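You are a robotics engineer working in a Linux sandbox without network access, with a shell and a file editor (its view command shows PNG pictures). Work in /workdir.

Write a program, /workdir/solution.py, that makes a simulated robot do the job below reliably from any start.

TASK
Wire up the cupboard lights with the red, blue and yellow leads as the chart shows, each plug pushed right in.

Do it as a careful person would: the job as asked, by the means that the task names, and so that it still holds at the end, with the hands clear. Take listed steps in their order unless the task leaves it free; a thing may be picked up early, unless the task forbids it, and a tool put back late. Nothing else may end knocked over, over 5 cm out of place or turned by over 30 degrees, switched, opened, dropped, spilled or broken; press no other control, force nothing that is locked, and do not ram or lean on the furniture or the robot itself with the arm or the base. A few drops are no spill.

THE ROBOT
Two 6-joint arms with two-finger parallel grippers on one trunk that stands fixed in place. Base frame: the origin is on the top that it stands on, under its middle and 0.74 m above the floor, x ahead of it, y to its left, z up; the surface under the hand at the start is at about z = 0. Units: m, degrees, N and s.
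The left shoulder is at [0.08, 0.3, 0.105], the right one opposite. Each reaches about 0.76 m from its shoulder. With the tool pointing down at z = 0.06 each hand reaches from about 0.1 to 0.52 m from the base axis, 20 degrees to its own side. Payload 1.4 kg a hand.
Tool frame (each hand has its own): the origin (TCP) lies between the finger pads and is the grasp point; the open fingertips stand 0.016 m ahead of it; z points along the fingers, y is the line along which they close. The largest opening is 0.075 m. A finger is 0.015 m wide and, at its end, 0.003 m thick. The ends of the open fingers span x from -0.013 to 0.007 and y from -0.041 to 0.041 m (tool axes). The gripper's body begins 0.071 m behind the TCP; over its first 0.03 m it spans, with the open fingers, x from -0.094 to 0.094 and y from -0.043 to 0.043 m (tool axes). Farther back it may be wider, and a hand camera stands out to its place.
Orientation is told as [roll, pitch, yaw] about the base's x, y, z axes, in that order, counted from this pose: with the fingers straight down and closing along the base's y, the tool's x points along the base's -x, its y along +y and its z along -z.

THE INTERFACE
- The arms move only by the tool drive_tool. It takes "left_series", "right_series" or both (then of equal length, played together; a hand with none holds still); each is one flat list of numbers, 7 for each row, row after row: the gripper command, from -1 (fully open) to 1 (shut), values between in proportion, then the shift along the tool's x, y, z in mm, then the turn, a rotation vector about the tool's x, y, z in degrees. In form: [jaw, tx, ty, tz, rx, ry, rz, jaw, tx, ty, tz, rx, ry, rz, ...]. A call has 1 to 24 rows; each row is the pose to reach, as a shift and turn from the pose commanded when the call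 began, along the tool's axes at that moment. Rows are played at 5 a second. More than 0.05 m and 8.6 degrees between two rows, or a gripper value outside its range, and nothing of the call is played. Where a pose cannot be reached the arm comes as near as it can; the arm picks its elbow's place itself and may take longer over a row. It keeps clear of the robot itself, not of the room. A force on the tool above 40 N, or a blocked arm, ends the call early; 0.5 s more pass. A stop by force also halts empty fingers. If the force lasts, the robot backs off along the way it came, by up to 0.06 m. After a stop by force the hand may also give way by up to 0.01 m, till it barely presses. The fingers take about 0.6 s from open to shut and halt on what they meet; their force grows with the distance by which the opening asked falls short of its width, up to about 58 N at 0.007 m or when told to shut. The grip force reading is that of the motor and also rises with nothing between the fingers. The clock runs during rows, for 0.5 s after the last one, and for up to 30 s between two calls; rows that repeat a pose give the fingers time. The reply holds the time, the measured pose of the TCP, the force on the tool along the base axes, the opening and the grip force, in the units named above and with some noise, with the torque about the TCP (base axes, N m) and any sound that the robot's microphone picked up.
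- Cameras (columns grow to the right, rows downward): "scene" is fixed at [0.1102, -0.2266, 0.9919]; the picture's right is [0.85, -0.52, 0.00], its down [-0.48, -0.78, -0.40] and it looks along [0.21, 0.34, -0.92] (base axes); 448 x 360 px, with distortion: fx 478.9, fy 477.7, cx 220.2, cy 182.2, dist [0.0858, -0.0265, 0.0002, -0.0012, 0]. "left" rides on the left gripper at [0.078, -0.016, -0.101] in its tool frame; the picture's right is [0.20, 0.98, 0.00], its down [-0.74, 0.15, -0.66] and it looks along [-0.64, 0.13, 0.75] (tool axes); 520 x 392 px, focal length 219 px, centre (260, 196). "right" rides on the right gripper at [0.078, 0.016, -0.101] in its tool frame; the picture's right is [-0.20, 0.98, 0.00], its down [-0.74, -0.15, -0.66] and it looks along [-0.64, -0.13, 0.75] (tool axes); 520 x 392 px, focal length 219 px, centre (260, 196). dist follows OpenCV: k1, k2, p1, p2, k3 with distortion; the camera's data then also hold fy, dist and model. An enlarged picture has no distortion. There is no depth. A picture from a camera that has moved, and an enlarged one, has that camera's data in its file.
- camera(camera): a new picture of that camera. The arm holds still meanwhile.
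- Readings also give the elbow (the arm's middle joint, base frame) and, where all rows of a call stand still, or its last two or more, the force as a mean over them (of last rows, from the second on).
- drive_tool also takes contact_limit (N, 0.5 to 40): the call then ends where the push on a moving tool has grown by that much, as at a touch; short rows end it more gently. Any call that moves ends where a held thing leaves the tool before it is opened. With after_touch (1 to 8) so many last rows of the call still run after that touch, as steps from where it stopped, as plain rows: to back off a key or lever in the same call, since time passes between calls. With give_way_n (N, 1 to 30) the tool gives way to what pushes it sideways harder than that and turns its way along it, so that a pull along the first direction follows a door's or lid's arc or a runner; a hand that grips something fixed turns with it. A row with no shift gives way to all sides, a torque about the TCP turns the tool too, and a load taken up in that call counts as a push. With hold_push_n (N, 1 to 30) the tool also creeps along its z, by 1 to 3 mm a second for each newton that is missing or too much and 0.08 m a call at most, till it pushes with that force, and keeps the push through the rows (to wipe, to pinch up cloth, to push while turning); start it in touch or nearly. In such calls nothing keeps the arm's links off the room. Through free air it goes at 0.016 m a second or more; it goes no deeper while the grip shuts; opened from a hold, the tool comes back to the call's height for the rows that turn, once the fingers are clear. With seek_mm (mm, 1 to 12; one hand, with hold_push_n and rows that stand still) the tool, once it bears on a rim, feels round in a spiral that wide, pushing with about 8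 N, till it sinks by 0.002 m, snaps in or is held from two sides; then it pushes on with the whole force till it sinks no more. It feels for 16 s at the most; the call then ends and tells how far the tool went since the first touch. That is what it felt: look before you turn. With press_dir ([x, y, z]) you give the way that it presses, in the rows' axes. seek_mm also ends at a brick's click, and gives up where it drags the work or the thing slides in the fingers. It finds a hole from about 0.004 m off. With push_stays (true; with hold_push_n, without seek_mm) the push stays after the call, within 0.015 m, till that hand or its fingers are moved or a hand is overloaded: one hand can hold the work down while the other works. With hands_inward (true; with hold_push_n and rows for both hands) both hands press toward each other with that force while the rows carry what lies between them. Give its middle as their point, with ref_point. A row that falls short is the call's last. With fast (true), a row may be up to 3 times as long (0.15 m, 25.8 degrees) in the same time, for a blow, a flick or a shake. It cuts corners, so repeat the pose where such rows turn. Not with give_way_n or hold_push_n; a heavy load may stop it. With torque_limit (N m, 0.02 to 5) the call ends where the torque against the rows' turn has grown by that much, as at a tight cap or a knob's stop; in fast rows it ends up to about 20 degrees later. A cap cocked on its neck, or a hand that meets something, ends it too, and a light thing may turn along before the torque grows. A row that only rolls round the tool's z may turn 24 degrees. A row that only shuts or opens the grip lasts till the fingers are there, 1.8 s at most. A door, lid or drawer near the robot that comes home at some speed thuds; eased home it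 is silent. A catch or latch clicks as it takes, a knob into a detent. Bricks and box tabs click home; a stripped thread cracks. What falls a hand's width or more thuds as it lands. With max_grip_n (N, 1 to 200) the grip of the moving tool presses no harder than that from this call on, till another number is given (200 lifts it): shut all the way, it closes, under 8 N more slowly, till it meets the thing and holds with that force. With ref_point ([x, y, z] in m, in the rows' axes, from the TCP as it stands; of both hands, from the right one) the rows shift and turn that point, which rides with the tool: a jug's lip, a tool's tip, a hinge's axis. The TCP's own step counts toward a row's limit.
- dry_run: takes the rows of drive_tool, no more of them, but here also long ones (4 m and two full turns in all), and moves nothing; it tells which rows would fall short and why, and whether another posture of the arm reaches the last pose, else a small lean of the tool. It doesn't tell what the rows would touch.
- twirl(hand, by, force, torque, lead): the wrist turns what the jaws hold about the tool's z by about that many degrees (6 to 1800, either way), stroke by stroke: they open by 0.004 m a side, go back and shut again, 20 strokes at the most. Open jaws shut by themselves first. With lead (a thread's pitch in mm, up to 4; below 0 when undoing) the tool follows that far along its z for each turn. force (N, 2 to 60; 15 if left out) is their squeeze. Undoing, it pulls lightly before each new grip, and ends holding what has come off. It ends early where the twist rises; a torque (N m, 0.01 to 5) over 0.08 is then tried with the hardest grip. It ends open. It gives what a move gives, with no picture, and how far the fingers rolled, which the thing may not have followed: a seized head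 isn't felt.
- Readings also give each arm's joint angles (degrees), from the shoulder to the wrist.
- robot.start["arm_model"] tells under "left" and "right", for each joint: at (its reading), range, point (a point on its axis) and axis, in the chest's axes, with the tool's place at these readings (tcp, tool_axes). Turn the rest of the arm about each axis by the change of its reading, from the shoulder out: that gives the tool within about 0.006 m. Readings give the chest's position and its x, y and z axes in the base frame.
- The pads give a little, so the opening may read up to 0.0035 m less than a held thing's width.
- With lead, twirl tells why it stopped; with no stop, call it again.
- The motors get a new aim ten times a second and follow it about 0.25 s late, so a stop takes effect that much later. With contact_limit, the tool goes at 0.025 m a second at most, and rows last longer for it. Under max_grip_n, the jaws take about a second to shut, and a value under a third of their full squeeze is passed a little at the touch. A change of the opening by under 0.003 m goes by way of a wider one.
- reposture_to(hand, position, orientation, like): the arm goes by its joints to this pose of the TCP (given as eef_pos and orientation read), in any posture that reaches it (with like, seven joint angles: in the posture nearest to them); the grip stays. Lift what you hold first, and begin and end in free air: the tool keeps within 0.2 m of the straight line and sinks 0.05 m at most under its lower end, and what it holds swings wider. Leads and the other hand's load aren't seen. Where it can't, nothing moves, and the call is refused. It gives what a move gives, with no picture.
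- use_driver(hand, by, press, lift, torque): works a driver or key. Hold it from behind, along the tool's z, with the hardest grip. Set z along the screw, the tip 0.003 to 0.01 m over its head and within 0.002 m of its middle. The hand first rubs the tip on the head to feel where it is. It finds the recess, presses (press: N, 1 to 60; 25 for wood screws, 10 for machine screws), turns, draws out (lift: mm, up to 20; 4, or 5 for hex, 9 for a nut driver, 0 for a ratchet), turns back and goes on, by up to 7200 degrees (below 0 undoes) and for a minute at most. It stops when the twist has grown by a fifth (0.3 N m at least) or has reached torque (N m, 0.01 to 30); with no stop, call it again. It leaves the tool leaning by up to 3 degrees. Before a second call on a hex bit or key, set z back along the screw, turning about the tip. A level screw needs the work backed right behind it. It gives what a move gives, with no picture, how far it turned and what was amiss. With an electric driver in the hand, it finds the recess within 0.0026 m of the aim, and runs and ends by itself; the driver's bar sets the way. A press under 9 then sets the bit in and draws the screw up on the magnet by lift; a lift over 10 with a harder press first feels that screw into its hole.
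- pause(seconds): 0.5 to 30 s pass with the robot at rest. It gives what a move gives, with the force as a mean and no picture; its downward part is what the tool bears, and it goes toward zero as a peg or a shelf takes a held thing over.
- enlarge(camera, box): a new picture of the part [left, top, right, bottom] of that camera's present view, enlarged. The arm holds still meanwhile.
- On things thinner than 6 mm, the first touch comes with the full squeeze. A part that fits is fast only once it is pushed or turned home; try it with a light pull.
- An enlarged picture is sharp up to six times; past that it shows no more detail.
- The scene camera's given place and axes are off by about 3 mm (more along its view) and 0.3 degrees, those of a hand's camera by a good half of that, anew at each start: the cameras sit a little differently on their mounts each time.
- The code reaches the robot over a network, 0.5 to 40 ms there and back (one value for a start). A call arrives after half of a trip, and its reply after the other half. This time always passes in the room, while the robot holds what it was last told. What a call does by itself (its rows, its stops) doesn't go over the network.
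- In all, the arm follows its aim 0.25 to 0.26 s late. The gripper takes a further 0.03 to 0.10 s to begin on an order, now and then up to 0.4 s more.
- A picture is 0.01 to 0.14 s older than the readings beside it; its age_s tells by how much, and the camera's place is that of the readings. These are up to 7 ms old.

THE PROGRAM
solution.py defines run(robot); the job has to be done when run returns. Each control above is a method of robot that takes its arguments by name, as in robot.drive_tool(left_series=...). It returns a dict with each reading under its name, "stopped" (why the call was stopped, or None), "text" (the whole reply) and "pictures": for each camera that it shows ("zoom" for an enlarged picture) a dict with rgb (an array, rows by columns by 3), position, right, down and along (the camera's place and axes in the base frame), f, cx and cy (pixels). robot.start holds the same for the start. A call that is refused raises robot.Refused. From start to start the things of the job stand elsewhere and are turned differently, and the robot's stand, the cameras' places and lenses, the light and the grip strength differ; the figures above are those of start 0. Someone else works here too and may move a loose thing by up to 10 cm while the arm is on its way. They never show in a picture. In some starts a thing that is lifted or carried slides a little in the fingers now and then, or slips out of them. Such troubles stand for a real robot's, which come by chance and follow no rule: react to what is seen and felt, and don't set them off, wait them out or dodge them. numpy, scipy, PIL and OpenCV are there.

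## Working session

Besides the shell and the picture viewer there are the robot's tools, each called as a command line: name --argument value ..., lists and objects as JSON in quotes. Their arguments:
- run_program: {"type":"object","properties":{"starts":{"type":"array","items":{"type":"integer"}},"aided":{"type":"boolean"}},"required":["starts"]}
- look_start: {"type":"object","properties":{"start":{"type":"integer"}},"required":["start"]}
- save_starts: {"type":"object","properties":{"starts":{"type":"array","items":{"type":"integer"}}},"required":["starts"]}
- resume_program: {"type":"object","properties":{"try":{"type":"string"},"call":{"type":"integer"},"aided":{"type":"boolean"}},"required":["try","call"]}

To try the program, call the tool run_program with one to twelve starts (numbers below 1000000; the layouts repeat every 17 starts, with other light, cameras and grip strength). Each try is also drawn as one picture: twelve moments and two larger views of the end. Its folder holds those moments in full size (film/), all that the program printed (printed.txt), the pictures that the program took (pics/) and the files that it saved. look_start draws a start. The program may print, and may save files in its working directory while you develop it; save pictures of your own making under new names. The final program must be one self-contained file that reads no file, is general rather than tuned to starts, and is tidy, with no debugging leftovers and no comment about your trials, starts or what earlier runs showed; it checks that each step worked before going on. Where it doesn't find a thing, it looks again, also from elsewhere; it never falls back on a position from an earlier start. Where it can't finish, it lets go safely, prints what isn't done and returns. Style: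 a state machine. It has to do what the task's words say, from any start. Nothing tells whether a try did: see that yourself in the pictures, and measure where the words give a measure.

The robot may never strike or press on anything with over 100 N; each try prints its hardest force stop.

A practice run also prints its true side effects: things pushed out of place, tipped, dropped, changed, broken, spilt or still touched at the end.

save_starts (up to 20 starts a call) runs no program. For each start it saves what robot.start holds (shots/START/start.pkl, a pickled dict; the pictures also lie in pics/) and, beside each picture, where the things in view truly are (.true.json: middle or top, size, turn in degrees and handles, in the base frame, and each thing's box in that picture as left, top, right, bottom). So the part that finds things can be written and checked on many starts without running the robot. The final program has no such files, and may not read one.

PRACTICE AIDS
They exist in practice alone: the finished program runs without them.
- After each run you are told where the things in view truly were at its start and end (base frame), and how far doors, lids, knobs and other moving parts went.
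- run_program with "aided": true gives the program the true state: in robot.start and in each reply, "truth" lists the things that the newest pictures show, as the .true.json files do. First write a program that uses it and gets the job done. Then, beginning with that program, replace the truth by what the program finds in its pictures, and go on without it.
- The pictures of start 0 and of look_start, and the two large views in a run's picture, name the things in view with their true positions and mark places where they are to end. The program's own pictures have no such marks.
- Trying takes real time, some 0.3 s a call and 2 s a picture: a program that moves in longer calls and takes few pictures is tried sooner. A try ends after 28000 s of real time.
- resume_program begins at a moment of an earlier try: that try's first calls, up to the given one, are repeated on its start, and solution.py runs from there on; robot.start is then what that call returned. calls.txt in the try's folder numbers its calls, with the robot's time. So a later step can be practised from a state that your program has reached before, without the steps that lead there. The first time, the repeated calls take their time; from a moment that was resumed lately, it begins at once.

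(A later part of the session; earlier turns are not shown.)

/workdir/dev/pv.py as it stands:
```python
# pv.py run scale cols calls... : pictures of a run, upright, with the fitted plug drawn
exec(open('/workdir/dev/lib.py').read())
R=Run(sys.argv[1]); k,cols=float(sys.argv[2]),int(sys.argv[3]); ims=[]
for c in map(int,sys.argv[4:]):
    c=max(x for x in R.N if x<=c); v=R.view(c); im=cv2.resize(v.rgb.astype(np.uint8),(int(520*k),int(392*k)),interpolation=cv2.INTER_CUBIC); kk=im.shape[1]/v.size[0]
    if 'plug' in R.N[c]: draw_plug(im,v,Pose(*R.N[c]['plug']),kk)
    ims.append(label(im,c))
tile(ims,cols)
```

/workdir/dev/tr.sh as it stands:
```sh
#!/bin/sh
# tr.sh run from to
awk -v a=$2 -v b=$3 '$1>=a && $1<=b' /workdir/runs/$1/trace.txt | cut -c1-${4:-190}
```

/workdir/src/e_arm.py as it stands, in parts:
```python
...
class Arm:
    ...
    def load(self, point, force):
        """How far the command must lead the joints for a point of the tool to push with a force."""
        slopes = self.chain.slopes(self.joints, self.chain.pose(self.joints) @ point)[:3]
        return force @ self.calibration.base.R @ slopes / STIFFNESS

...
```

```bash
cd /workdir && ls runs/012_start16 runs/012_start16/film; cat dev/tq.py; python3 dev/tq.py 012_start16 | cut -c1-200 | head -60
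```

```text
runs/012_start16:
calls.txt
film
film.png
log.pkl
notes.pkl
pics
printed.txt
solution.py
trace.txt

runs/012_start16/film:
00_0s.png
01_22s.png
02_45s.png
03_71s.png
04_93s.png
05_117s.png
06_157s.png
07_197s.png
08_244s.png
09_302s.png
10_375s.png
11_452s.png
exec(open('/workdir/dev/lib.py').read())
import re
np.set_printoptions(precision=2,suppress=True,linewidth=220,formatter={'float':lambda x:'%6.2f'%x})
for run in sys.argv[1:]:
    log=pickle.load(open('runs/%s/log.pkl'%run,'rb')); T=open('runs/%s/trace.txt'%run).read().split('\n'); on=False
    ch={h:Chain(log[0][2]['arm_model'][h],log[0][2]['chest position']) for h in HANDS}
    for i,l in enumerate(T):
        if 'AIM -> PUSH' in l: on=True; print()
        if 'STATE PUSH' in l: on=False
        if on and ' drive ' in l:
            c=int(l.split()[0]); o=log[c][2]; h='left' if ' drive l' in l else 'right'
            q=np.array(o[h+'_joint angles'])[JOINTS]*DEG; J=ch[h].slopes(q,np.array(o[h+'_eef_pos']))
            F=np.array(o.get(h+'_mean force',o[h+'_contact_force'])); w=np.r_[F,o[h+'_moment']]
            lag=np.array([float(x) for x in re.search(r'lag \[(.*?)\]',l).group(1).split()])
            tip=re.search(r'tip (\[.*)',T[i+1]); print(c,h[0],'w',w,'tau',-J.T@w,'lag',lag,tip.group(1) if tip else l[-30:])

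76 l w [ -3.79  -1.21  -0.40  -0.01  -0.05   0.02] tau [ -0.87  -0.24  -0.91  -0.61   0.47  -0.08] lag [ -0.80   0.30  -0.70  -2.00   1.40  -0.60] [ 3.2  1.3 -0.4] [0.3 0.3 0.6]
78 l w [ -3.53  -1.01  -0.89   0.10   0.12   0.10] tau [ -0.70  -0.58  -1.20  -0.79   0.40  -0.11] lag [ -0.90  -0.50  -1.00  -6.70   0.80  -0.50] [ 3.4  1.2 -0.5] [ 0.2  0.4 -0. ]
80 l w [ -4.94  -1.86  -1.39   0.13   0.22   0.07] tau [ -1.18  -0.88  -1.68  -1.09   0.67  -0.10] lag [ -1.00  -0.90  -1.30  -9.70   2.50  -0.50] [ 3.5  1.1 -0.6] [-0.   0.5 -0. ]
82 l w [ -7.48  -1.83  -1.72   0.15   0.29   0.01] tau [ -1.60  -1.19  -2.55  -1.71   0.90  -0.03] lag [ -1.30  -1.20  -1.90 -12.70   4.00  -0.40] [ 3.7  1.1 -0.8] [-0.   0.4  0. ]
84 l w [ -8.34  -3.35  -1.45   0.18   0.32   0.07] tau [ -2.10  -1.15  -2.53  -1.75   1.16  -0.14] lag [ -1.50  -1.50  -2.30 -15.60   5.60  -0.30] [ 3.9  1.2 -1. ] [-0.   0.4 -0. ]
86 l w [-10.95  -3.20  -3.86   0.03   0.00  -0.03] tau [ -2.53  -1.67  -3.52  -1.98   1.37  -0.11] lag [  0.00   0.00   0.00   0.00   0.00   0.00]  pose is now the measured one 

149 l w [ -6.50   1.03   0.18   0.01  -0.09   0.02] tau [ -0.64  -0.26  -1.88  -1.44   0.31   0.04] lag [ -0.50   1.20  -1.10  -1.10   0.40  -0.70] [ 0.9 -0.1  0.7] [-0.1 -0.1  0.4]
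151 l w [ -8.80   0.98  -1.04  -0.02  -0.05   0.04] tau [ -0.96  -0.77  -2.85  -1.96   0.54   0.02] lag [ -0.80   0.90  -1.50  -4.10   1.80  -0.70] [1.9 0.1 0.7] [-0.   0.1  0.1]
153 l w [-11.54   1.29  -0.77   0.07   0.07   0.04] tau [ -1.27  -1.00  -3.75  -2.73   0.68   0.07] lag [ -1.20   0.60  -2.00  -7.10   2.90  -0.60] [ 3.2 -0.1  0.7] [ 0.1  0.1 -0. ]
155 l w [-12.92  -0.12  -2.25   0.09   0.13   0.04] tau [ -1.87  -1.54  -4.36  -2.95   1.02   0.02] lag [ -1.50   0.50  -2.70  -9.80   4.40  -0.60] [4.2 0.  0.6] [ 0.1  0.  -0.1]
157 l w [-15.17  -0.96  -2.03   0.14   0.22  -0.03] tau [ -2.51  -1.67  -4.92  -3.43   1.33   0.08] lag [ -1.80   0.40  -3.30 -12.70   5.70  -0.30] [ 4.7 -0.   0.8] [ 0.1  0.1 -0.1]
159 l w [-18.21   0.05  -3.32   0.09   0.01  -0.05] tau [ -2.69  -2.08  -6.07  -4.03   1.36   0.12] lag [ -1.90   0.10  -3.80 -14.80   7.00  -0.40] 8   7.   -0.4] gap 12.0 snap  

225 r w [ -7.66  -4.29  -0.22   0.00  -0.08  -0.04] tau [ -0.97  -0.53  -2.45  -2.01   0.33   0.13] lag [ -0.70   0.60  -1.50  -1.50   0.40  -0.90] [ 2.1 -0.1 -0.2] [-0.4 -0.6 -0.4]
227 r w [ -8.64  -2.42  -0.26  -0.07   0.05  -0.02] tau [ -1.80  -0.65  -2.42  -2.02   0.70   0.07] lag [ -1.30   0.20  -1.30  -4.30   2.70  -0.80] [ 3.7 -0.1 -0.2] [-0.2  0.2 -0.1]
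229 r w [-13.14  -3.25  -1.18  -0.04  -0.04  -0.07] tau [ -2.80  -1.15  -3.67  -2.89   1.07   0.04] lag [ -1.80  -0.00  -1.70  -6.70   5.00  -0.60] [ 4.8 -0.1 -0.3] [-0.2  0.2  0.2]
231 r w [-14.31  -2.12  -1.32  -0.08   0.10   0.03] tau [ -3.55  -1.34  -3.87  -3.04   1.42   0.09] lag [ -2.60  -0.10  -2.20  -9.10   7.20  -0.70] [ 5.5 -0.1 -0.3] [-0.1  0.1  0.1]
233 r w [-14.06   1.51   0.38  -0.05  -0.05   0.08] tau [ -4.59  -0.39  -2.55  -2.26   1.76  -0.01] lag [ -2.90  -0.30  -2.50 -10.90   9.50  -0.60] 9   9.5  -0.6] gap 12.0 snap  

292 r w [ -7.38  -2.49  -1.49  -0.03  -0.05  -0.08] tau [ -0.47  -0.89  -2.78  -1.86   0.16   0.03] lag [ -0.20   0.60  -1.60  -2.70  -0.40  -0.40] [2.3 0.2 0. ] [ 0.2 -0.2 -0.1]
294 r w [ -8.97  -2.34  -1.62   0.05   0.05   0.03] tau [ -0.88  -1.06  -3.28  -2.24   0.45   0.09] lag [ -0.60   0.80  -2.30  -4.20   2.40  -0.20] [3.3 0.2 0.1] [ 0.1 -0.2 -0.1]
296 r w [-10.87  -1.89  -2.30   0.04   0.17   0.05] tau [ -1.35  -1.47  -4.02  -2.71   0.71   0.09] lag [ -1.00   0.40  -2.70  -7.00   4.00  -0.30] [4.3 0.1 0.1] [-0.1  0.1 -0.2]
298 r w [-14.39  -1.64  -2.78   0.08   0.02  -0.01] tau [ -1.95  -1.65  -4.93  -3.30   0.98   0.01] lag [ -1.50   0.40  -3.30  -9.90   5.40  -0.60] [5.3 0.1 0.2] [-0.1 -0.  -0.3]
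300 r w [-15.92  -0.48  -2.56  -0.01   0.12   0.00] tau [ -2.55  -1.76  -5.26  -3.62   1.24  -0.02] lag [ -1.90   0.20  -3.80 -12.60   6.70  -0.60] [6.  0.  0.2] [-0.2 -0.  -0.1]
302 r w [-17.67  -0.12  -3.96   0.06   0.01   0.02] tau [ -2.97  -2.17  -5.94  -3.86   1.43  -0.03] lag [ -2.20  -0.10  -4.20 -15.20   8.00  -0.80] 2   8.   -0.8] gap 12.0 snap  

345 r w [ -7.01  -2.32  -1.12   0.04  -0.02  -0.05] tau [ -0.87  -0.76  -2.42  -1.69   0.39   0.04] lag [ -0.80   0.80  -1.30  -1.00   0.90  -0.80] [1.8 0.2 0.2] [-0.1 -0.3 -0.5]
347 r w [ -9.48  -1.47  -1.82  -0.08   0.01  -0.03] tau [ -1.68  -1.18  -3.16  -2.17   0.66   0.03] lag [ -1.20   0.70  -1.90  -3.50   3.00  -0.60] [3.  0.2 0.3] [ 0.  -0.  -0.1]
349 r w [-11.74  -1.14  -2.56   0.08   0.02   0.00] tau [ -2.31  -1.45  -3.78  -2.50   1.06   0.02] lag [ -1.70   0.60  -2.50  -5.90   4.80  -0.80] [4.4 0.2 0.2] [ 0.1 -0.1 -0.2]
351 r w [-14.39  -0.51  -2.22  -0.02   0.06  -0.01] tau [ -3.07  -1.53  -4.32  -3.02   1.34  -0.01] lag [ -2.20   0.40  -2.90  -8.70   6.80  -0.80] [5.3 0.2 0.2] [-0.1  0.2 -0.1]
353 r w [-16.62  -0.65  -3.00  -0.01   0.17   0.03] tau [ -3.56  -2.00  -5.20  -3.59   1.61   0.02] lag [ -2.80   0.30  -3.50 -11.30   8.50  -0.90] [5.7 0.2 0.2] [-0.1  0.1 -0.1]
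355 r w [-18.32   0.38  -3.28   0.03   0.00   0.07] tau [ -4.27  -2.00  -5.38  -3.65   1.84   0.02] lag [ -3.00  -0.20  -3.50 -13.80  10.40  -0.90] 8  10.4  -0.9] gap 12.0 snap  

399 l w [ -6.99   0.74  -0.48   0.02  -0.10   0.09] tau [  0.28  -0.48  -2.31  -1.61  -0.12  -0.04] lag [  0.40   1.90  -2.90  -2.00  -1.30  -1.00] [1.8 0.1 0. ] [ 0.4 -0.4  0.7]
401 l w [ -9.86   0.37  -0.95   0.05  -0.04   0.07] tau [  0.17  -0.84  -3.40  -2.35  -0.06  -0.03] lag [  0.40   1.60  -3.50  -5.30  -1.40  -0.60] [2.8 0.1 0.2] [0.5 0.  0.1]
403 l w [-12.26  -0.16  -2.42   0.10  -0.01   0.08] tau [  0.04  -1.40  -4.53  -2.95  -0.01  -0.04] lag [  0.30   1.30  -4.00  -8.70  -1.60  -1.00] [3.8 0.1 0.3] [0.4 0.2 0. ]
405 l w [-12.33  -0.79  -2.94   0.09   0.23   0.10] tau [ -0.11  -1.79  -4.91  -3.20   0.10  -0.07] lag [  0.30   1.20  -4.80 -11.90  -1.60  -0.60] [4.5 0.1 0.2] [-0.   0.1  0. ]
407 l w [-15.60  -0.24  -3.30   0.13   0.25   0.10] tau [  0.04  -2.12  -6.08  -4.02  -0.01  -0.03] lag [  0.30   1.00  -5.40 -15.00  -1.50  -0.70] [5.3 0.  0.3] [-0.   0.1 -0. ]
409 l w [-17.98  -0.23  -4.82   0.11   0.04   0.03] tau [ -0.02  -2.49  -7.02  -4.40   0.03   0.01] lag [  0.40   0.70  -6.10 -17.30  -1.30  -0.20] 3  -1.3  -0.2] gap 12.0 snap  

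452 r w [ -5.21  -0.32  -0.11  -0.05   0.05  -0.06] tau [ -0.55  -0.39  -1.67  -1.26   0.27  -0.05] lag [ -0.50   0.70  -1.20  -2.10   0.10  -0.50] [ 0.6 -0.2  0.5] [-0.1 -0.  -0.3]
454 r w [ -8.38  -0.69  -1.34   0.04   0.10  -0.07] tau [ -0.84  -0.95  -2.98  -2.04   0.51  -0.08] lag [ -0.50   0.70  -2.00  -4.50   1.70  -0.30] [ 2.  -0.2  0.5] [ 0.3 -0.1 -0. ]
456 r w [ -9.74  -0.39  -1.95  -0.03   0.09  -0.03] tau [ -1.15  -1.21  -3.52  -2.35   0.59  -0.04] lag [ -0.80   0.70  -2.90  -7.20   3.10  -0.40] [ 3.4 -0.2  0.5] [ 0.3 -0.2 -0.1]
458 r w [-12.96  -0.92  -1.68   0.01   0.05   0.04] tau [ -1.49  -1.27  -4.41  -3.06   0.76   0.03] lag [ -1.10   0.20  -3.10 -10.50   4.40  -0.40] [ 4.6 -0.2  0.5] [-0.   0.3  0.1]
460 r w [-14.94  -1.71  -3.11   0.10   0.23   0.05] tau [ -1.53  -1.95  -5.59  -3.74   0.92   0.04] lag [ -1.40   0.20  -3.80 -13.50   5.90  -0.30] [ 4.7 -0.3  0.6] [-0.1  0.4 -0. ]
462 r w [-14.91   0.50  -3.26   0.03   0.04   0.00] tau [ -2.11  -1.82  -5.22  -3.40   1.10  -0.08] lag [ -1.50  -0.30  -4.10 -15.90   6.70  -0.40] 9   6.7  -0.4] gap 12.0 snap  
```

```bash
cd /workdir && dev/tr.sh 012_start16 45 100 230; dev/tr.sh 012_start16 171 194 230
```

```text
45     plugs {'red': ['[ -71.2 -159.6    6.5] h-11', '[-134.3   77.2    6.5] h43'], 'blue': ['[ -38.  -138.6    6.5] h-3', '[ -30.9 -198.5    6.5] h14'], 'yellow': ['[-32.7 227.5   6.5] h-11', '[-162.6 -250.1    6.5] h-19']}
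45   ERRAND red driver OUT left plug [-134.3   77.2    6.5] h43 open 32 pitch -15 pinch None yaw 0 tail 0 spot None
46     drive r [ -83.7 -245.6  143.2] [ -0.  -10.   -0.1] F [2.9 1.8 2.5] lag [-0.  -0.9  0.3 -0.3 -0.5 -0.5] gap 75.2   
46 STATE PLAN -> TAKE_PLUG
47     drive l [-145.9   67.1   91.8] [  0.1 -15.   42.8] F [0.5 0.9 1.9] lag [0.1 0.8 0.4 0.6 0.6 0.3] gap 32.0   
48     drive l [-146.1   68.5   41.9] [  0.7 -15.   42.8] F [-0.2 -1.8  1.7] lag [-0.3  0.3  0.4 -0.6  0.6 -0.6] gap 32.0   
49     view 4 l [-148.5   72.5   41. ] [  1.6 -15.   42.7] 
49     follow [-133.8   77.9    6.5] h43
50     drive l [-144.6   67.6   13.6] [  0.2 -15.   43.5] F [-0.2 -0.4  3.1] lag [-0.3  0.3  0.2 -0.4  0.6  0.3] gap 32.0   
51     view 0 l [-144.6   67.6   13.6] [  0.2 -15.   43.5] 
51     follow [-131.4   76.9    6.6] h43
52     drive l [-146.1   69.2    3.3] [  0.8 -15.1  43. ] F [-1.4  0.1  6.7] lag [-0.7  1.1  0.5 -1.6  0.5 -0.9] gap 32.0   
53     view 0 l [-146.1   69.2    3.3] [  0.8 -15.1  43. ] 
53     follow [-132.3   76.6    6.6] h44
54     drive l [-145.2   68.8    3.9] [  1.8 -15.2  42.3] F [-4.   3.7  3. ] lag [-0.8  1.1 -0.7 -2.6  0.4 -0.5] gap 32.0   
55     view 0 l [-145.2   68.8    3.9] [  1.8 -15.2  42.3] 
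55     follow [-131.7   76.5    6.6] h44
56     drive l [-145.    68.7    4. ] [  2.7 -14.7  41.6] F [-6.5  3.7  4.8] lag [-0.6  1.5 -0.9 -3.2  0.9  0.5] gap 32.0   
57     view 0 l [-145.    68.7    4. ] [  2.7 -14.7  41.6] 
57     follow [-131.8   76.2    6.6] h43
58     drive l [-144.9   68.4    4.3] [  4.  -14.5  41.2] F [-7.2  3.1  6.3] lag [-0.7  1.4 -0.4 -4.5  1.   0.6] gap 32.0   
59     view 0 l [-144.9   68.4    4.3] [  4.  -14.5  41.2] 
59     follow [-131.7   76.     6.5] h43
60     drive l [-138.1   61.7    3.5] [  2.1 -14.6  41.7] F [-5.5  2.6  4. ] lag [-0.5  1.2 -0.3 -2.5  1.   0.6] gap 12.0   
61     view 0 l [-138.1   61.7    3.5] [  2.1 -14.6  41.7] tip [-118.4  -11.4  -25. ] [-0.6 -1.5 43.2]
61     locate [-123.5   72.7    6.2] h43 share 0.71 step [1.5 3.2 0.3] [ 0.2  0.9 -0.2]
61 STATE TAKE_PLUG -> CARRY
62     drive l [-53.9  89.4  29.7] [  2.6 -13.9  -1.4] F [-1.7 -0.7  1.5] lag [-0.6  1.2  0.1 -0.5 -0.7 -0.7] gap 12.0   
62 STATE CARRY -> AIM
63     view 7 l [-52.1  89.4  29.2] [  2.8 -14.1  -1.7] tip [-24.9   0.3   0.7] [ 0.5 -0.2 -0.3]
64     drive l [-40.8  87.9  29.4] [  2.1 -14.   -1.1] F [-4.2  2.1  0.1] lag [-0.4  0.8 -0.8 -0.5 -0.4 -0.6] gap 12.0   
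65     view 6 l [-41.   88.2  29.3] [  2.2 -14.   -1.3] tip [-13.8  -0.8   0.7] [-0.1 -0.  -0.1]
66     view 0 l [-41.   88.2  29.3] [  2.2 -14.   -1.3] tip [-13.8  -0.8   0.7] [-0.1 -0.  -0.1]
66     locate [-22.6  86.2  32.2] h0 share 0.71 step [0.2 0.  0.4] [0.5 0.1 0.4]
67     drive l [-37.8  88.1  27.1] [  2.2 -13.8  -1.3] F [-4.6  2.  -0.4] lag [-0.7  1.  -1.3 -0.3 -0.4 -0.3] gap 12.0   
68     view 8 l [-37.7  88.   27.3] [  2.2 -13.8  -1.3] tip [-10.3  -0.9  -0.9] [0.4 0.3 0.4]
69     drive l [-29.8  88.1  28.1] [  2.  -14.1  -0.3] F [-5.1  2.4 -1.7] lag [-0.6  0.7 -0.9 -0.4 -0.4 -0.4] gap 12.0   
70     view 5 l [-29.9  87.9  28.2] [  2.  -14.1  -0.4] tip [-2.4 -0.6  0.1] [0.2 0.  1.2]
71     view 0 l [-29.9  87.9  28.2] [  2.  -14.1  -0.4] tip [-2.4 -0.6  0.1] [0.2 0.  1.2]
71     locate [-11.3  86.3  31.3] h1 share 0.75 step [0.1 0.1 0.2] [ 0.8 -0.4  0.1]
72     drive l [-29.1  89.5  27.7] [  2.2 -14.   -0.3] F [-4.2  1.3 -1.3] lag [-0.5  0.8 -1.1 -0.4 -0.4 -0.2] gap 12.0   
73     view 5 l [-29.1  89.5  27.5] [  2.1 -13.9  -0.3] tip [-1.6  1.1 -0.4] [ 1.1 -0.3  1.5]
74     drive l [-24.8  87.2  27.7] [  2.  -14.   -0.2] F [-6.3  1.8 -1.6] lag [-0.6  0.5 -0.7 -0.5 -0.4 -0.3] gap 12.0   
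75     view 6 l [-24.6  87.1  28. ] [  2.  -14.1  -0.2] tip [ 2.9 -1.3  0.2] [ 1.  -0.4  1.5]
75 STATE AIM -> PUSH
76     drive l [-23.7  90.5  27.9] [  1.4 -13.5  -0.8] F [-4.6 -1.6 -0.2] lag [-0.8  0.3 -0.7 -2.   1.4 -0.6] gap 12.0   
77     view 6 l [-24.4  90.   27.8] [  1.3 -13.4  -1. ] tip [ 3.2  1.3 -0.4] [0.3 0.3 0.6]
78     drive l [-23.6  90.   28. ] [  1.1 -13.3  -1.4] F [-3.3 -2.7  0.4] lag [-0.9 -0.5 -1.  -6.7  0.8 -0.5] gap 12.0   
79     view 6 l [-24.2  90.2  27.8] [  1.2 -13.2  -1.6] tip [ 3.4  1.2 -0.5] [ 0.2  0.4 -0. ]
80     drive l [-23.1  90.3  27.9] [  1.  -13.3  -1.3] F [-4.7 -1.3 -1.6] lag [-1.  -0.9 -1.3 -9.7  2.5 -0.5] gap 12.0   
81     view 6 l [-24.   90.1  27.6] [  1.  -13.2  -1.5] tip [ 3.5  1.1 -0.6] [-0.   0.5 -0. ]
82     drive l [-23.3  90.2  27.5] [  1.  -13.4  -1.4] F [-8.  -2.  -1.8] lag [ -1.3  -1.2  -1.9 -12.7   4.   -0.4] gap 12.0   
83     view 6 l [-23.8  90.1  27.4] [  1.  -13.3  -1.5] tip [ 3.7  1.1 -0.8] [-0.   0.4  0. ]
84     drive l [-22.5  90.3  27.7] [  1.  -13.5  -1.3] F [-8.3 -3.  -2.3] lag [ -1.5  -1.5  -2.3 -15.6   5.6  -0.3] gap 12.0   
85     view 6 l [-23.6  90.2  27.2] [  1.  -13.3  -1.5] tip [ 3.9  1.2 -1. ] [-0.   0.4 -0. ]
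86     drive l [-26.3  90.   26.2] [  0.9 -12.8  -1.7] F [ 0.3 -0.9  0.3] lag [0. 0. 0. 0. 0. 0.] gap 12.0  stopped in row 6 (left hand): the arm was blocked; the commanded pose is now the measured one 
86 STATE PUSH -> HINDERED
87     drive l [-26.6  90.   26.2] [  0.9 -12.7  -1.8] F [-1.6 -0.1 -0.5] lag [-0.   0.  -0.  -0.   0.1  0.1] gap 12.0   
88     drive l [-51.6  90.   27. ] [  0.5 -13.6  -0.7] F [ 4.1 -1.4  1.3] lag [ 0.7 -0.9  0.7  0.1  0.5  0.3] gap 12.0   
90 STATE RECOVER -> LAY_PLUG
91     drive l [-68.   81.   16.4] [ -0.  -15.5   0.7] F [0.8 0.2 2.7] lag [ 0.5  0.8  0.5 -0.1  0.2  0.2] gap 12.0   
92     view 8 l [-65.4  82.7  16.4] [  0.1 -15.8   0.8] 
93     drive l [-68.6  82.1   3.6] [  0.2 -15.3   0.4] F [-0.1  0.6  2.4] lag [ 0.7  0.8  0.7 -0.4 -0.8  0.3] gap 12.0   
94     drive l [-68.6  81.8   3.6] [  0.1 -15.3   0.3] F [0.6 0.6 2.8] lag [ 0.7  0.8  0.7 -0.3 -0.7  0.4] gap 24.0   
95     drive l [-65.3  78.5  94.1] [ -0.5 -16.2   0.4] F [ 1.3  0.9 -3.1] lag [ 0.6 -0.9 -0.6  1.1 -0.7  0.4] gap 24.0   
95 STATE LAY_PLUG -> SURVEY
96     drive l [-103.1  159.6  147.1] [-0.3 -9.7  0.6] F [-2.1  0.1 -2.4] lag [-0.2  0.3 -1.4  1.4 -0.8 -0.9] gap 74.8   
97     view 11 l [-102.8  159.   147.4] [-0.4 -9.8  0.4] 
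98     drive r [-104.8 -160.2  140.1] [-0.9 -7.1  0.1] F [-2.9 -3.2 -3.5] lag [ 0.2 -0.2 -0.9  0.2  0.4  0.4] gap 75.2   
99     view 12 r [-104.5 -159.8  140.7] [-0.8 -7.2 -0.2] 
99 STATE SURVEY -> PLAN
171     plugs {'red': ['[-63.8 -97.3   6.5] h-23'], 'blue': ['[ -40.5 -132.3    6.5] h-5', '[ -31.1 -198.9    6.5] h12'], 'yellow': ['[-32.4 227.5   6.5] h-11', '[-162.5 -249.9    6.6] h-19']}
171   ERRAND red switch IN right plug [-63.8 -97.3   6.5] h-23 open 32 pitch -15 pinch None yaw 0 tail 0 spot None
172     drive l [-83.  245.1 144.7] [  0.3 -10.4   0.6] F [-3.4 -0.8 -2.5] lag [-0.5  1.1 -1.2 -0.1 -0.9 -1.1] gap 75.2   
172 STATE PLAN -> TAKE_PLUG
173     drive r [-76.9 -92.2  88.2] [ -0.8 -14.5 -22.9] F [-1.9 -2.9 -0.4] lag [ 0.6 -0.  -0.8 -0.7  0.7  0.5] gap 32.0   
174     drive r [-77.9 -93.2  40. ] [ -0.7 -14.5 -23.1] F [ 0.9 -1.5  1.6] lag [ 0.5  0.2  0.4 -0.5  0.8  0.4] gap 32.0   
175     view 4 r [-78.8 -92.8  40.1] [ -0.7 -14.4 -23. ] 
175     follow [-64.5 -97.8   6.5] h-24
176     drive r [-79.1 -94.7   9.7] [ -1.2 -14.3 -23.6] F [ 0.1 -0.1  0.7] lag [ 0.6 -0.2  0.4 -0.6  0.9  0.9] gap 32.0   
177     view 2 r [-79.4 -94.6   9. ] [ -1.2 -14.2 -23.5] 
177     follow [-64.1 -98.    6.5] h-24
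178     drive r [-78.8 -94.9   5.5] [ -0.5 -14.6 -23.9] F [1.6 3.1 5.9] lag [ 0.5 -0.6  0.9 -1.7  0.8  0.6] gap 32.0   
179     view 2 r [-78.8 -95.2   5.3] [ -0.6 -14.6 -23.9] 
179     follow [-64.  -98.2   6.5] h-24
180     drive r [-78.9 -94.8   4.9] [ -1.3 -14.5 -23.7] F [-4.2 -5.9  2.4] lag [ 0.5  1.1 -0.9 -2.5  0.7  0.6] gap 32.0   
181     view 2 r [-78.2 -95.3   5.1] [ -1.3 -14.6 -23.8] 
181     follow [-63.8 -98.    6.5] h-24
182     drive r [-78.6 -94.5   5.4] [ -1.8 -14.5 -23.5] F [-3.7 -7.4  4.8] lag [ 0.5  1.6 -0.9 -3.3  0.7  0.6] gap 32.0   
183     view 2 r [-78.6 -95.3   5.2] [ -1.9 -14.5 -23.5] 
183     follow [-64.1 -97.9   6.4] h-23
184     drive r [-78.6 -94.8   5.2] [ -2.4 -14.3 -23.4] F [-4.9 -7.9  8.1] lag [ 0.6  2.  -1.  -4.   0.7  0.6] gap 32.0   
185     view 2 r [-78.5 -95.1   5.3] [ -2.4 -14.4 -23.4] 
185     follow [-64.1 -97.7   6.4] h-23
186     drive r [-73.7 -86.1   4.8] [ -0.8 -14.5 -23.7] F [-4.7 -5.8  5.5] lag [ 0.5  1.4 -0.2 -2.7  1.   0.4] gap 12.0   
187     view 0 r [-73.7 -86.1   4.8] [ -0.8 -14.5 -23.7] tip [-51.1 -11.3 -24.9] [  1.3  -0.8 -23.1]
187     locate [-58.9 -92.8   6.2] h-24 share 0.46 step [ 0.5 -4.1  0.1] [-1.8  1.1 -0.5]
187 STATE TAKE_PLUG -> RECOVER
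188     drive r [-77.  -93.4   5.5] [ -2.7 -14.7 -23.1] F [-2.7 -6.   6.9] lag [ 0.5  1.4 -0.2 -4.5  0.3  0.7] gap 32.0   
189     drive r [-78.1 -93.7  88. ] [ -3.3 -14.4 -23.3] F [ 1.3 -1.  -2.5] lag [ 0.4 -1.4 -1.1  0.4  0.4  0.2] gap 32.0   
189 STATE RECOVER -> SURVEY
190     drive l [-102.5  158.6  142.7] [-0.2 -8.6  0.3] F [-2.1  2.4 -2.9] lag [ 0.1  1.1 -1.6  1.5  0.4  0. ] gap 75.2   
191     view 10 l [-102.4  158.5  142.8] [-0.3 -8.7  0.4] 
192     drive r [-104.3 -160.6  140.6] [-0.8 -7.5 -0.6] F [1.9 3.6 2.5] lag [-0.3 -1.6  0.4  0.5 -0.8 -1.1] gap 74.8   
193     view 12 r [-104.  -160.2  140.2] [-0.8 -7.7 -0.5] 
193 STATE SURVEY -> PLAN
194     plugs {'red': ['[-59.8 -92.5   6.5] h-22'], 'blue': ['[ -40.5 -132.2    6.5] h-5', '[ -30.8 -198.9    6.5] h12'], 'yellow': ['[-32.3 227.6   6.5] h-10', '[-162.4 -250.1    6.6] h-19']}
194   ERRAND red switch IN right plug [-59.8 -92.5   6.5] h-22 open 32 pitch -15 pinch None yaw 0 tail 0 spot None
```

```bash
cd /workdir && python3 - <<'E'
import pickle
log=pickle.load(open('runs/012_start16/log.pkl','rb'))
for c in (74,76,78,84,86,147,149,151,157):
    n,k,o=log[c]; s=list(k.values())[0]
    print(c,n,[round(x,1) for x in s[-7:]]); print(o['text'][:1100].replace('\n',' | ')); print()
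E
```

```text
74 drive_tool [1.0, -3.5, -1.3, 0.6, 0.1, -0.1, -0.2]
clock: 62.5 | left_eef_pos: [0.3432, 0.1509, 0.0436] | left_orientation: [6.4, -15.5, 0.2] | left_contact_force: [-6.3, 1.9, -1.6] | left_mean force: [-5.62, 2.25, -1.19] | left_moment: [0.0, -0.07, 0.0] | left_finger_gap: 0.012 | left_grasp_force: 53.0 | left_joint angles: [30.8, 11.8, 0.0, 109.5, 48.6, 103.4, 30.7] | left_elbow: [0.124, 0.262, 0.3632] | right_eef_pos: [0.2857, -0.1749, 0.16] | right_orientation: [2.8, -12.1, 3.9] | right_contact_force: [1.4, 1.7, 1.8] | right_mean force: [2.63, 2.05, 1.67] | right_moment: [-0.02, 0.01, -0.04] | right_finger_gap: 0.0752 | right_grasp_force: 0.0 | right_joint angles: [26.6, -5.0, 0.0, 100.6, 72.2, 92.0, 22.2] | right_elbow: [0.0571, -0.3011, 0.3682] | left joints allow a turn about the tool's z of: [160.0, -90.0] | chest position: [-0.0, -0.0, 0.105] | chest axes: [[1.0, 0.0, 0.0], [0.0, 1.0, 0.0], [0.0, 0.0, 1.0]]

76 drive_tool [1.0, -9.7, 6.1, 1.3, -0.1, -1.7, 0.5]
clock: 64.3 | left_eef_pos: [0.3442, 0.1546, 0.0434] | left_orientation: [5.8, -14.8, -0.4] | left_contact_force: [-4.6, -1.5, -0.2] | left_mean force: [-3.79, -1.21, -0.4] | left_moment: [-0.01, -0.05, 0.02] | left_finger_gap: 0.012 | left_grasp_force: 53.1 | left_joint angles: [29.7, 11.8, 0.0, 109.5, 48.6, 102.3, 29.0] | left_elbow: [0.1239, 0.263, 0.3631] | right_eef_pos: [0.2857, -0.1749, 0.16] | right_orientation: [2.8, -12.1, 3.9] | right_contact_force: [1.0, 2.3, 1.8] | right_mean force: [2.62, 1.65, 1.73] | right_moment: [-0.04, 0.03, -0.08] | right_finger_gap: 0.0752 | right_grasp_force: 0.0 | right_joint angles: [26.6, -5.0, 0.0, 100.6, 72.2, 92.0, 22.2] | right_elbow: [0.0571, -0.3011, 0.3682] | left joints allow a turn about the tool's z of: [150.0, -90.0] | chest position: [-0.0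, -0.0, 0.105] | chest axes: [[1.0, 0.0, 0.0], [0.0, 1.0, 0.0], [0.0, 0.0, 1.0]]

78 drive_tool [1.0, -21.1, -11.5, -2.9, 3.4, -4.6, -1.0]
clock: 66.0 | left_eef_pos: [0.3449, 0.1546, 0.0436] | left_orientation: [5.6, -14.7, -0.9] | left_contact_force: [-3.3, -2.6, 0.4] | left_mean force: [-3.53, -1.01, -0.89] | left_moment: [0.1, 0.12, 0.1] | left_finger_gap: 0.012 | left_grasp_force: 52.9 | left_joint angles: [29.5, 11.8, 0.0, 109.5, 48.4, 101.9, 28.3] | left_elbow: [0.124, 0.264, 0.3629] | right_eef_pos: [0.2856, -0.1749, 0.1599] | right_orientation: [2.8, -12.1, 3.9] | right_contact_force: [1.3, 1.0, 1.3] | right_mean force: [2.42, 1.72, 1.39] | right_moment: [-0.05, 0.04, -0.08] | right_finger_gap: 0.0752 | right_grasp_force: 0.1 | right_joint angles: [26.6, -5.0, 0.0, 100.6, 72.2, 92.0, 22.2] | right_elbow: [0.0571, -0.3011, 0.3682] | left joints allow a turn about the tool's z of: [150.0, -90.0] | chest position: [-0.0, -0.0, 0.105] | chest axes: [[1.0, 0.0, 0.0], [0.0, 1.0, 0.0], [0.0, 0.0, 1.0]]

84 drive_tool [1.0, -18.1, -2.0, -0.1, 0.2, -4.0, -1.4]
clock: 71.3 | left_eef_pos: [0.3474, 0.1548, 0.0437] | left_orientation: [5.4, -15.2, -0.5] | left_contact_force: [-8.3, -2.9, -2.3] | left_mean force: [-8.34, -3.35, -1.45] | left_moment: [0.18, 0.32, 0.07] | left_finger_gap: 0.012 | left_grasp_force: 52.6 | left_joint angles: [29.3, 11.8, 0.0, 109.5, 47.9, 102.0, 28.4] | left_elbow: [0.124, 0.264, 0.3629] | right_eef_pos: [0.2855, -0.175, 0.1599] | right_orientation: [2.8, -12.1, 3.9] | right_contact_force: [2.4, 1.3, 2.4] | right_mean force: [2.21, 1.57, 1.13] | right_moment: [-0.07, 0.03, -0.07] | right_finger_gap: 0.0752 | right_grasp_force: 0.0 | right_joint angles: [26.6, -5.0, 0.0, 100.7, 72.2, 92.0, 22.1] | right_elbow: [0.0571, -0.3011, 0.3682] | left joints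 allow a turn about the tool's z of: [150.0, -90.0] | chest position: [-0.0, -0.0, 0.105] | chest axes: [[1.0, 0.0, -0.0001], [0.0, 1.0, 0.0], [0.0001, 0.0, 1.0]]

86 drive_tool [1.0, -19.3, -2.4, -0.4, 0.2, -4.1, -1.6]
clock: 73.5 | left_eef_pos: [0.3445, 0.1546, 0.0426] | left_orientation: [5.4, -14.6, -0.8] | left_contact_force: [0.3, -0.9, 0.3] | left_mean force: [-10.95, -3.2, -3.86] | left_moment: [0.03, 0.0, -0.03] | left_finger_gap: 0.012 | left_grasp_force: 53.5 | left_joint angles: [29.4, 11.8, 0.0, 109.7, 48.3, 101.6, 28.2] | left_elbow: [0.124, 0.264, 0.3629] | right_eef_pos: [0.2855, -0.1751, 0.1596] | right_orientation: [2.8, -12.0, 3.9] | right_contact_force: [-0.3, 0.1, 0.1] | right_mean force: [2.46, 1.6, 0.99] | right_moment: [0.01, 0.0, 0.01] | right_finger_gap: 0.0752 | right_grasp_force: 0.1 | right_joint angles: [26.6, -5.0, 0.0, 100.7, 72.1, 92.1, 22.2] | right_elbow: [0.0571, -0.3011, 0.3682] | left joints allow a turn about the tool's z of: [150.0, -90.0] | chest position: [-0.0, -0.0, 0.105] | chest axes: [[1.0, 0.0, 0.0], [0.0, 1.0, 0.0], [0.0, 0.0, 1.0]] | stops so far: 1 | stopped in row 6 (left hand): the arm was blocked; the commanded pose is now the measured one

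147 drive_tool [1.0, -3.0, 0.6, 1.7, -0.1, 0.1, -0.4]
clock: 137.4 | left_eef_pos: [0.3407, 0.1532, 0.0413] | left_orientation: [2.2, -16.4, 3.6] | left_contact_force: [-6.6, 2.6, -0.2] | left_mean force: [-5.93, 1.56, -0.22] | left_moment: [0.05, -0.09, 0.02] | left_finger_gap: 0.012 | left_grasp_force: 53.1 | left_joint angles: [29.0, 8.9, 0.0, 113.5, 44.8, 100.6, 31.7] | left_elbow: [0.113, 0.2709, 0.3659] | right_eef_pos: [0.2854, -0.1743, 0.1601] | right_orientation: [2.0, -11.9, 3.5] | right_contact_force: [1.9, 1.5, 0.5] | right_mean force: [2.08, 1.71, 1.62] | right_moment: [-0.04, 0.0, -0.08] | right_finger_gap: 0.0752 | right_grasp_force: 0.0 | right_joint angles: [27.2, -4.5, 0.0, 100.1, 72.8, 92.9, 23.2] | right_elbow: [0.0588, -0.3001, 0.3679] | left joints allow a turn about the tool's z of: [160.0, -90.0] | chest position: [-0.0, -0.0, 0.105] | chest axes: [[1.0, 0.0, 0.0], [0.0, 1.0, 0.0], [0.0, 0.0, 1.0]] | stops so far: 1

149 drive_tool [1.0, -9.5, 0.0, 0.7, -0.4, -0.7, 0.7]
clock: 139.2 | left_eef_pos: [0.3423, 0.1541, 0.0423] | left_orientation: [2.9, -15.2, 2.7] | left_contact_force: [-8.2, 0.7, 0.5] | left_mean force: [-6.5, 1.03, 0.18] | left_moment: [0.01, -0.09, 0.02] | left_finger_gap: 0.012 | left_grasp_force: 53.2 | left_joint angles: [28.7, 10.2, 0.0, 111.6, 46.7, 100.3, 30.7] | left_elbow: [0.1188, 0.2681, 0.3651] | right_eef_pos: [0.2853, -0.1743, 0.16] | right_orientation: [2.0, -11.9, 3.5] | right_contact_force: [1.7, 1.2, 2.6] | right_mean force: [1.92, 1.4, 1.51] | right_moment: [-0.03, 0.02, -0.03] | right_finger_gap: 0.0752 | right_grasp_force: 0.1 | right_joint angles: [27.2, -4.5, 0.0, 100.1, 72.8, 92.9, 23.2] | right_elbow: [0.0588, -0.3001, 0.3679] | left joints allow a turn about the tool's z of: [160.0, -90.0] | chest position: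 [-0.0, -0.0, 0.105] | chest axes: [[1.0, 0.0, 0.0], [0.0, 1.0, 0.0], [0.0, 0.0, 1.0]] | stops so far: 1

151 drive_tool [1.0, -18.6, -2.9, -0.4, 0.5, -3.8, -0.8]
clock: 141.0 | left_eef_pos: [0.3441, 0.1543, 0.0426] | left_orientation: [3.0, -15.2, 2.5] | left_contact_force: [-9.3, 1.1, -0.5] | left_mean force: [-8.8, 0.98, -1.04] | left_moment: [-0.02, -0.05, 0.04] | left_finger_gap: 0.012 | left_grasp_force: 53.1 | left_joint angles: [28.6, 10.5, 0.0, 111.3, 46.7, 100.4, 30.5] | left_elbow: [0.12, 0.2671, 0.365] | right_eef_pos: [0.2853, -0.1743, 0.16] | right_orientation: [2.0, -11.9, 3.5] | right_contact_force: [2.3, 1.5, 1.7] | right_mean force: [1.98, 1.41, 1.38] | right_moment: [-0.03, 0.02, -0.08] | right_finger_gap: 0.0752 | right_grasp_force: 0.1 | right_joint angles: [27.2, -4.6, 0.0, 100.1, 72.7, 92.9, 23.2] | right_elbow: [0.0588, -0.3001, 0.3679] | left joints allow a turn about the tool's z of: [150.0, -90.0] | chest position: [-0.0, -0.0, 0.105] | chest axes: [[1.0, 0.0, 0.0], [0.0, 1.0, 0.0], [0.0, 0.0, 1.0]] | stops so far: 1

157 drive_tool [1.0, -18.8, -2.9, 0.4, 0.4, -3.8, -1.6]
clock: 146.2 | left_eef_pos: [0.3486, 0.1546, 0.0431] | left_orientation: [3.1, -15.6, 2.5] | left_contact_force: [-15.4, -0.7, -1.8] | left_mean force: [-15.17, -0.96, -2.03] | left_moment: [0.14, 0.22, -0.03] | left_finger_gap: 0.012 | left_grasp_force: 53.6 | left_joint angles: [28.3, 11.0, 0.0, 110.6, 46.6, 100.6, 30.2] | left_elbow: [0.122, 0.267, 0.3639] | right_eef_pos: [0.2852, -0.1744, 0.1599] | right_orientation: [2.0, -11.8, 3.5] | right_contact_force: [2.2, 1.9, 1.4] | right_mean force: [1.89, 1.47, 1.29] | right_moment: [-0.04, 0.03, -0.07] | right_finger_gap: 0.0752 | right_grasp_force: 0.1 | right_joint angles: [27.2, -4.6, 0.0, 100.2, 72.7, 92.9, 23.2] | right_elbow: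 [0.0588, -0.3001, 0.3679] | left joints allow a turn about the tool's z of: [150.0, -90.0] | chest position: [-0.0, -0.0, 0.105] | chest axes: [[1.0, 0.0, 0.0], [0.0, 1.0, 0.0], [0.0, 0.0, 1.0]] | stops so far: 1
```

```bash
cd /workdir && python3 dev/pv.py 012_start16 1 3 71 75 77 85 148 158
```

```text
(no output)
```

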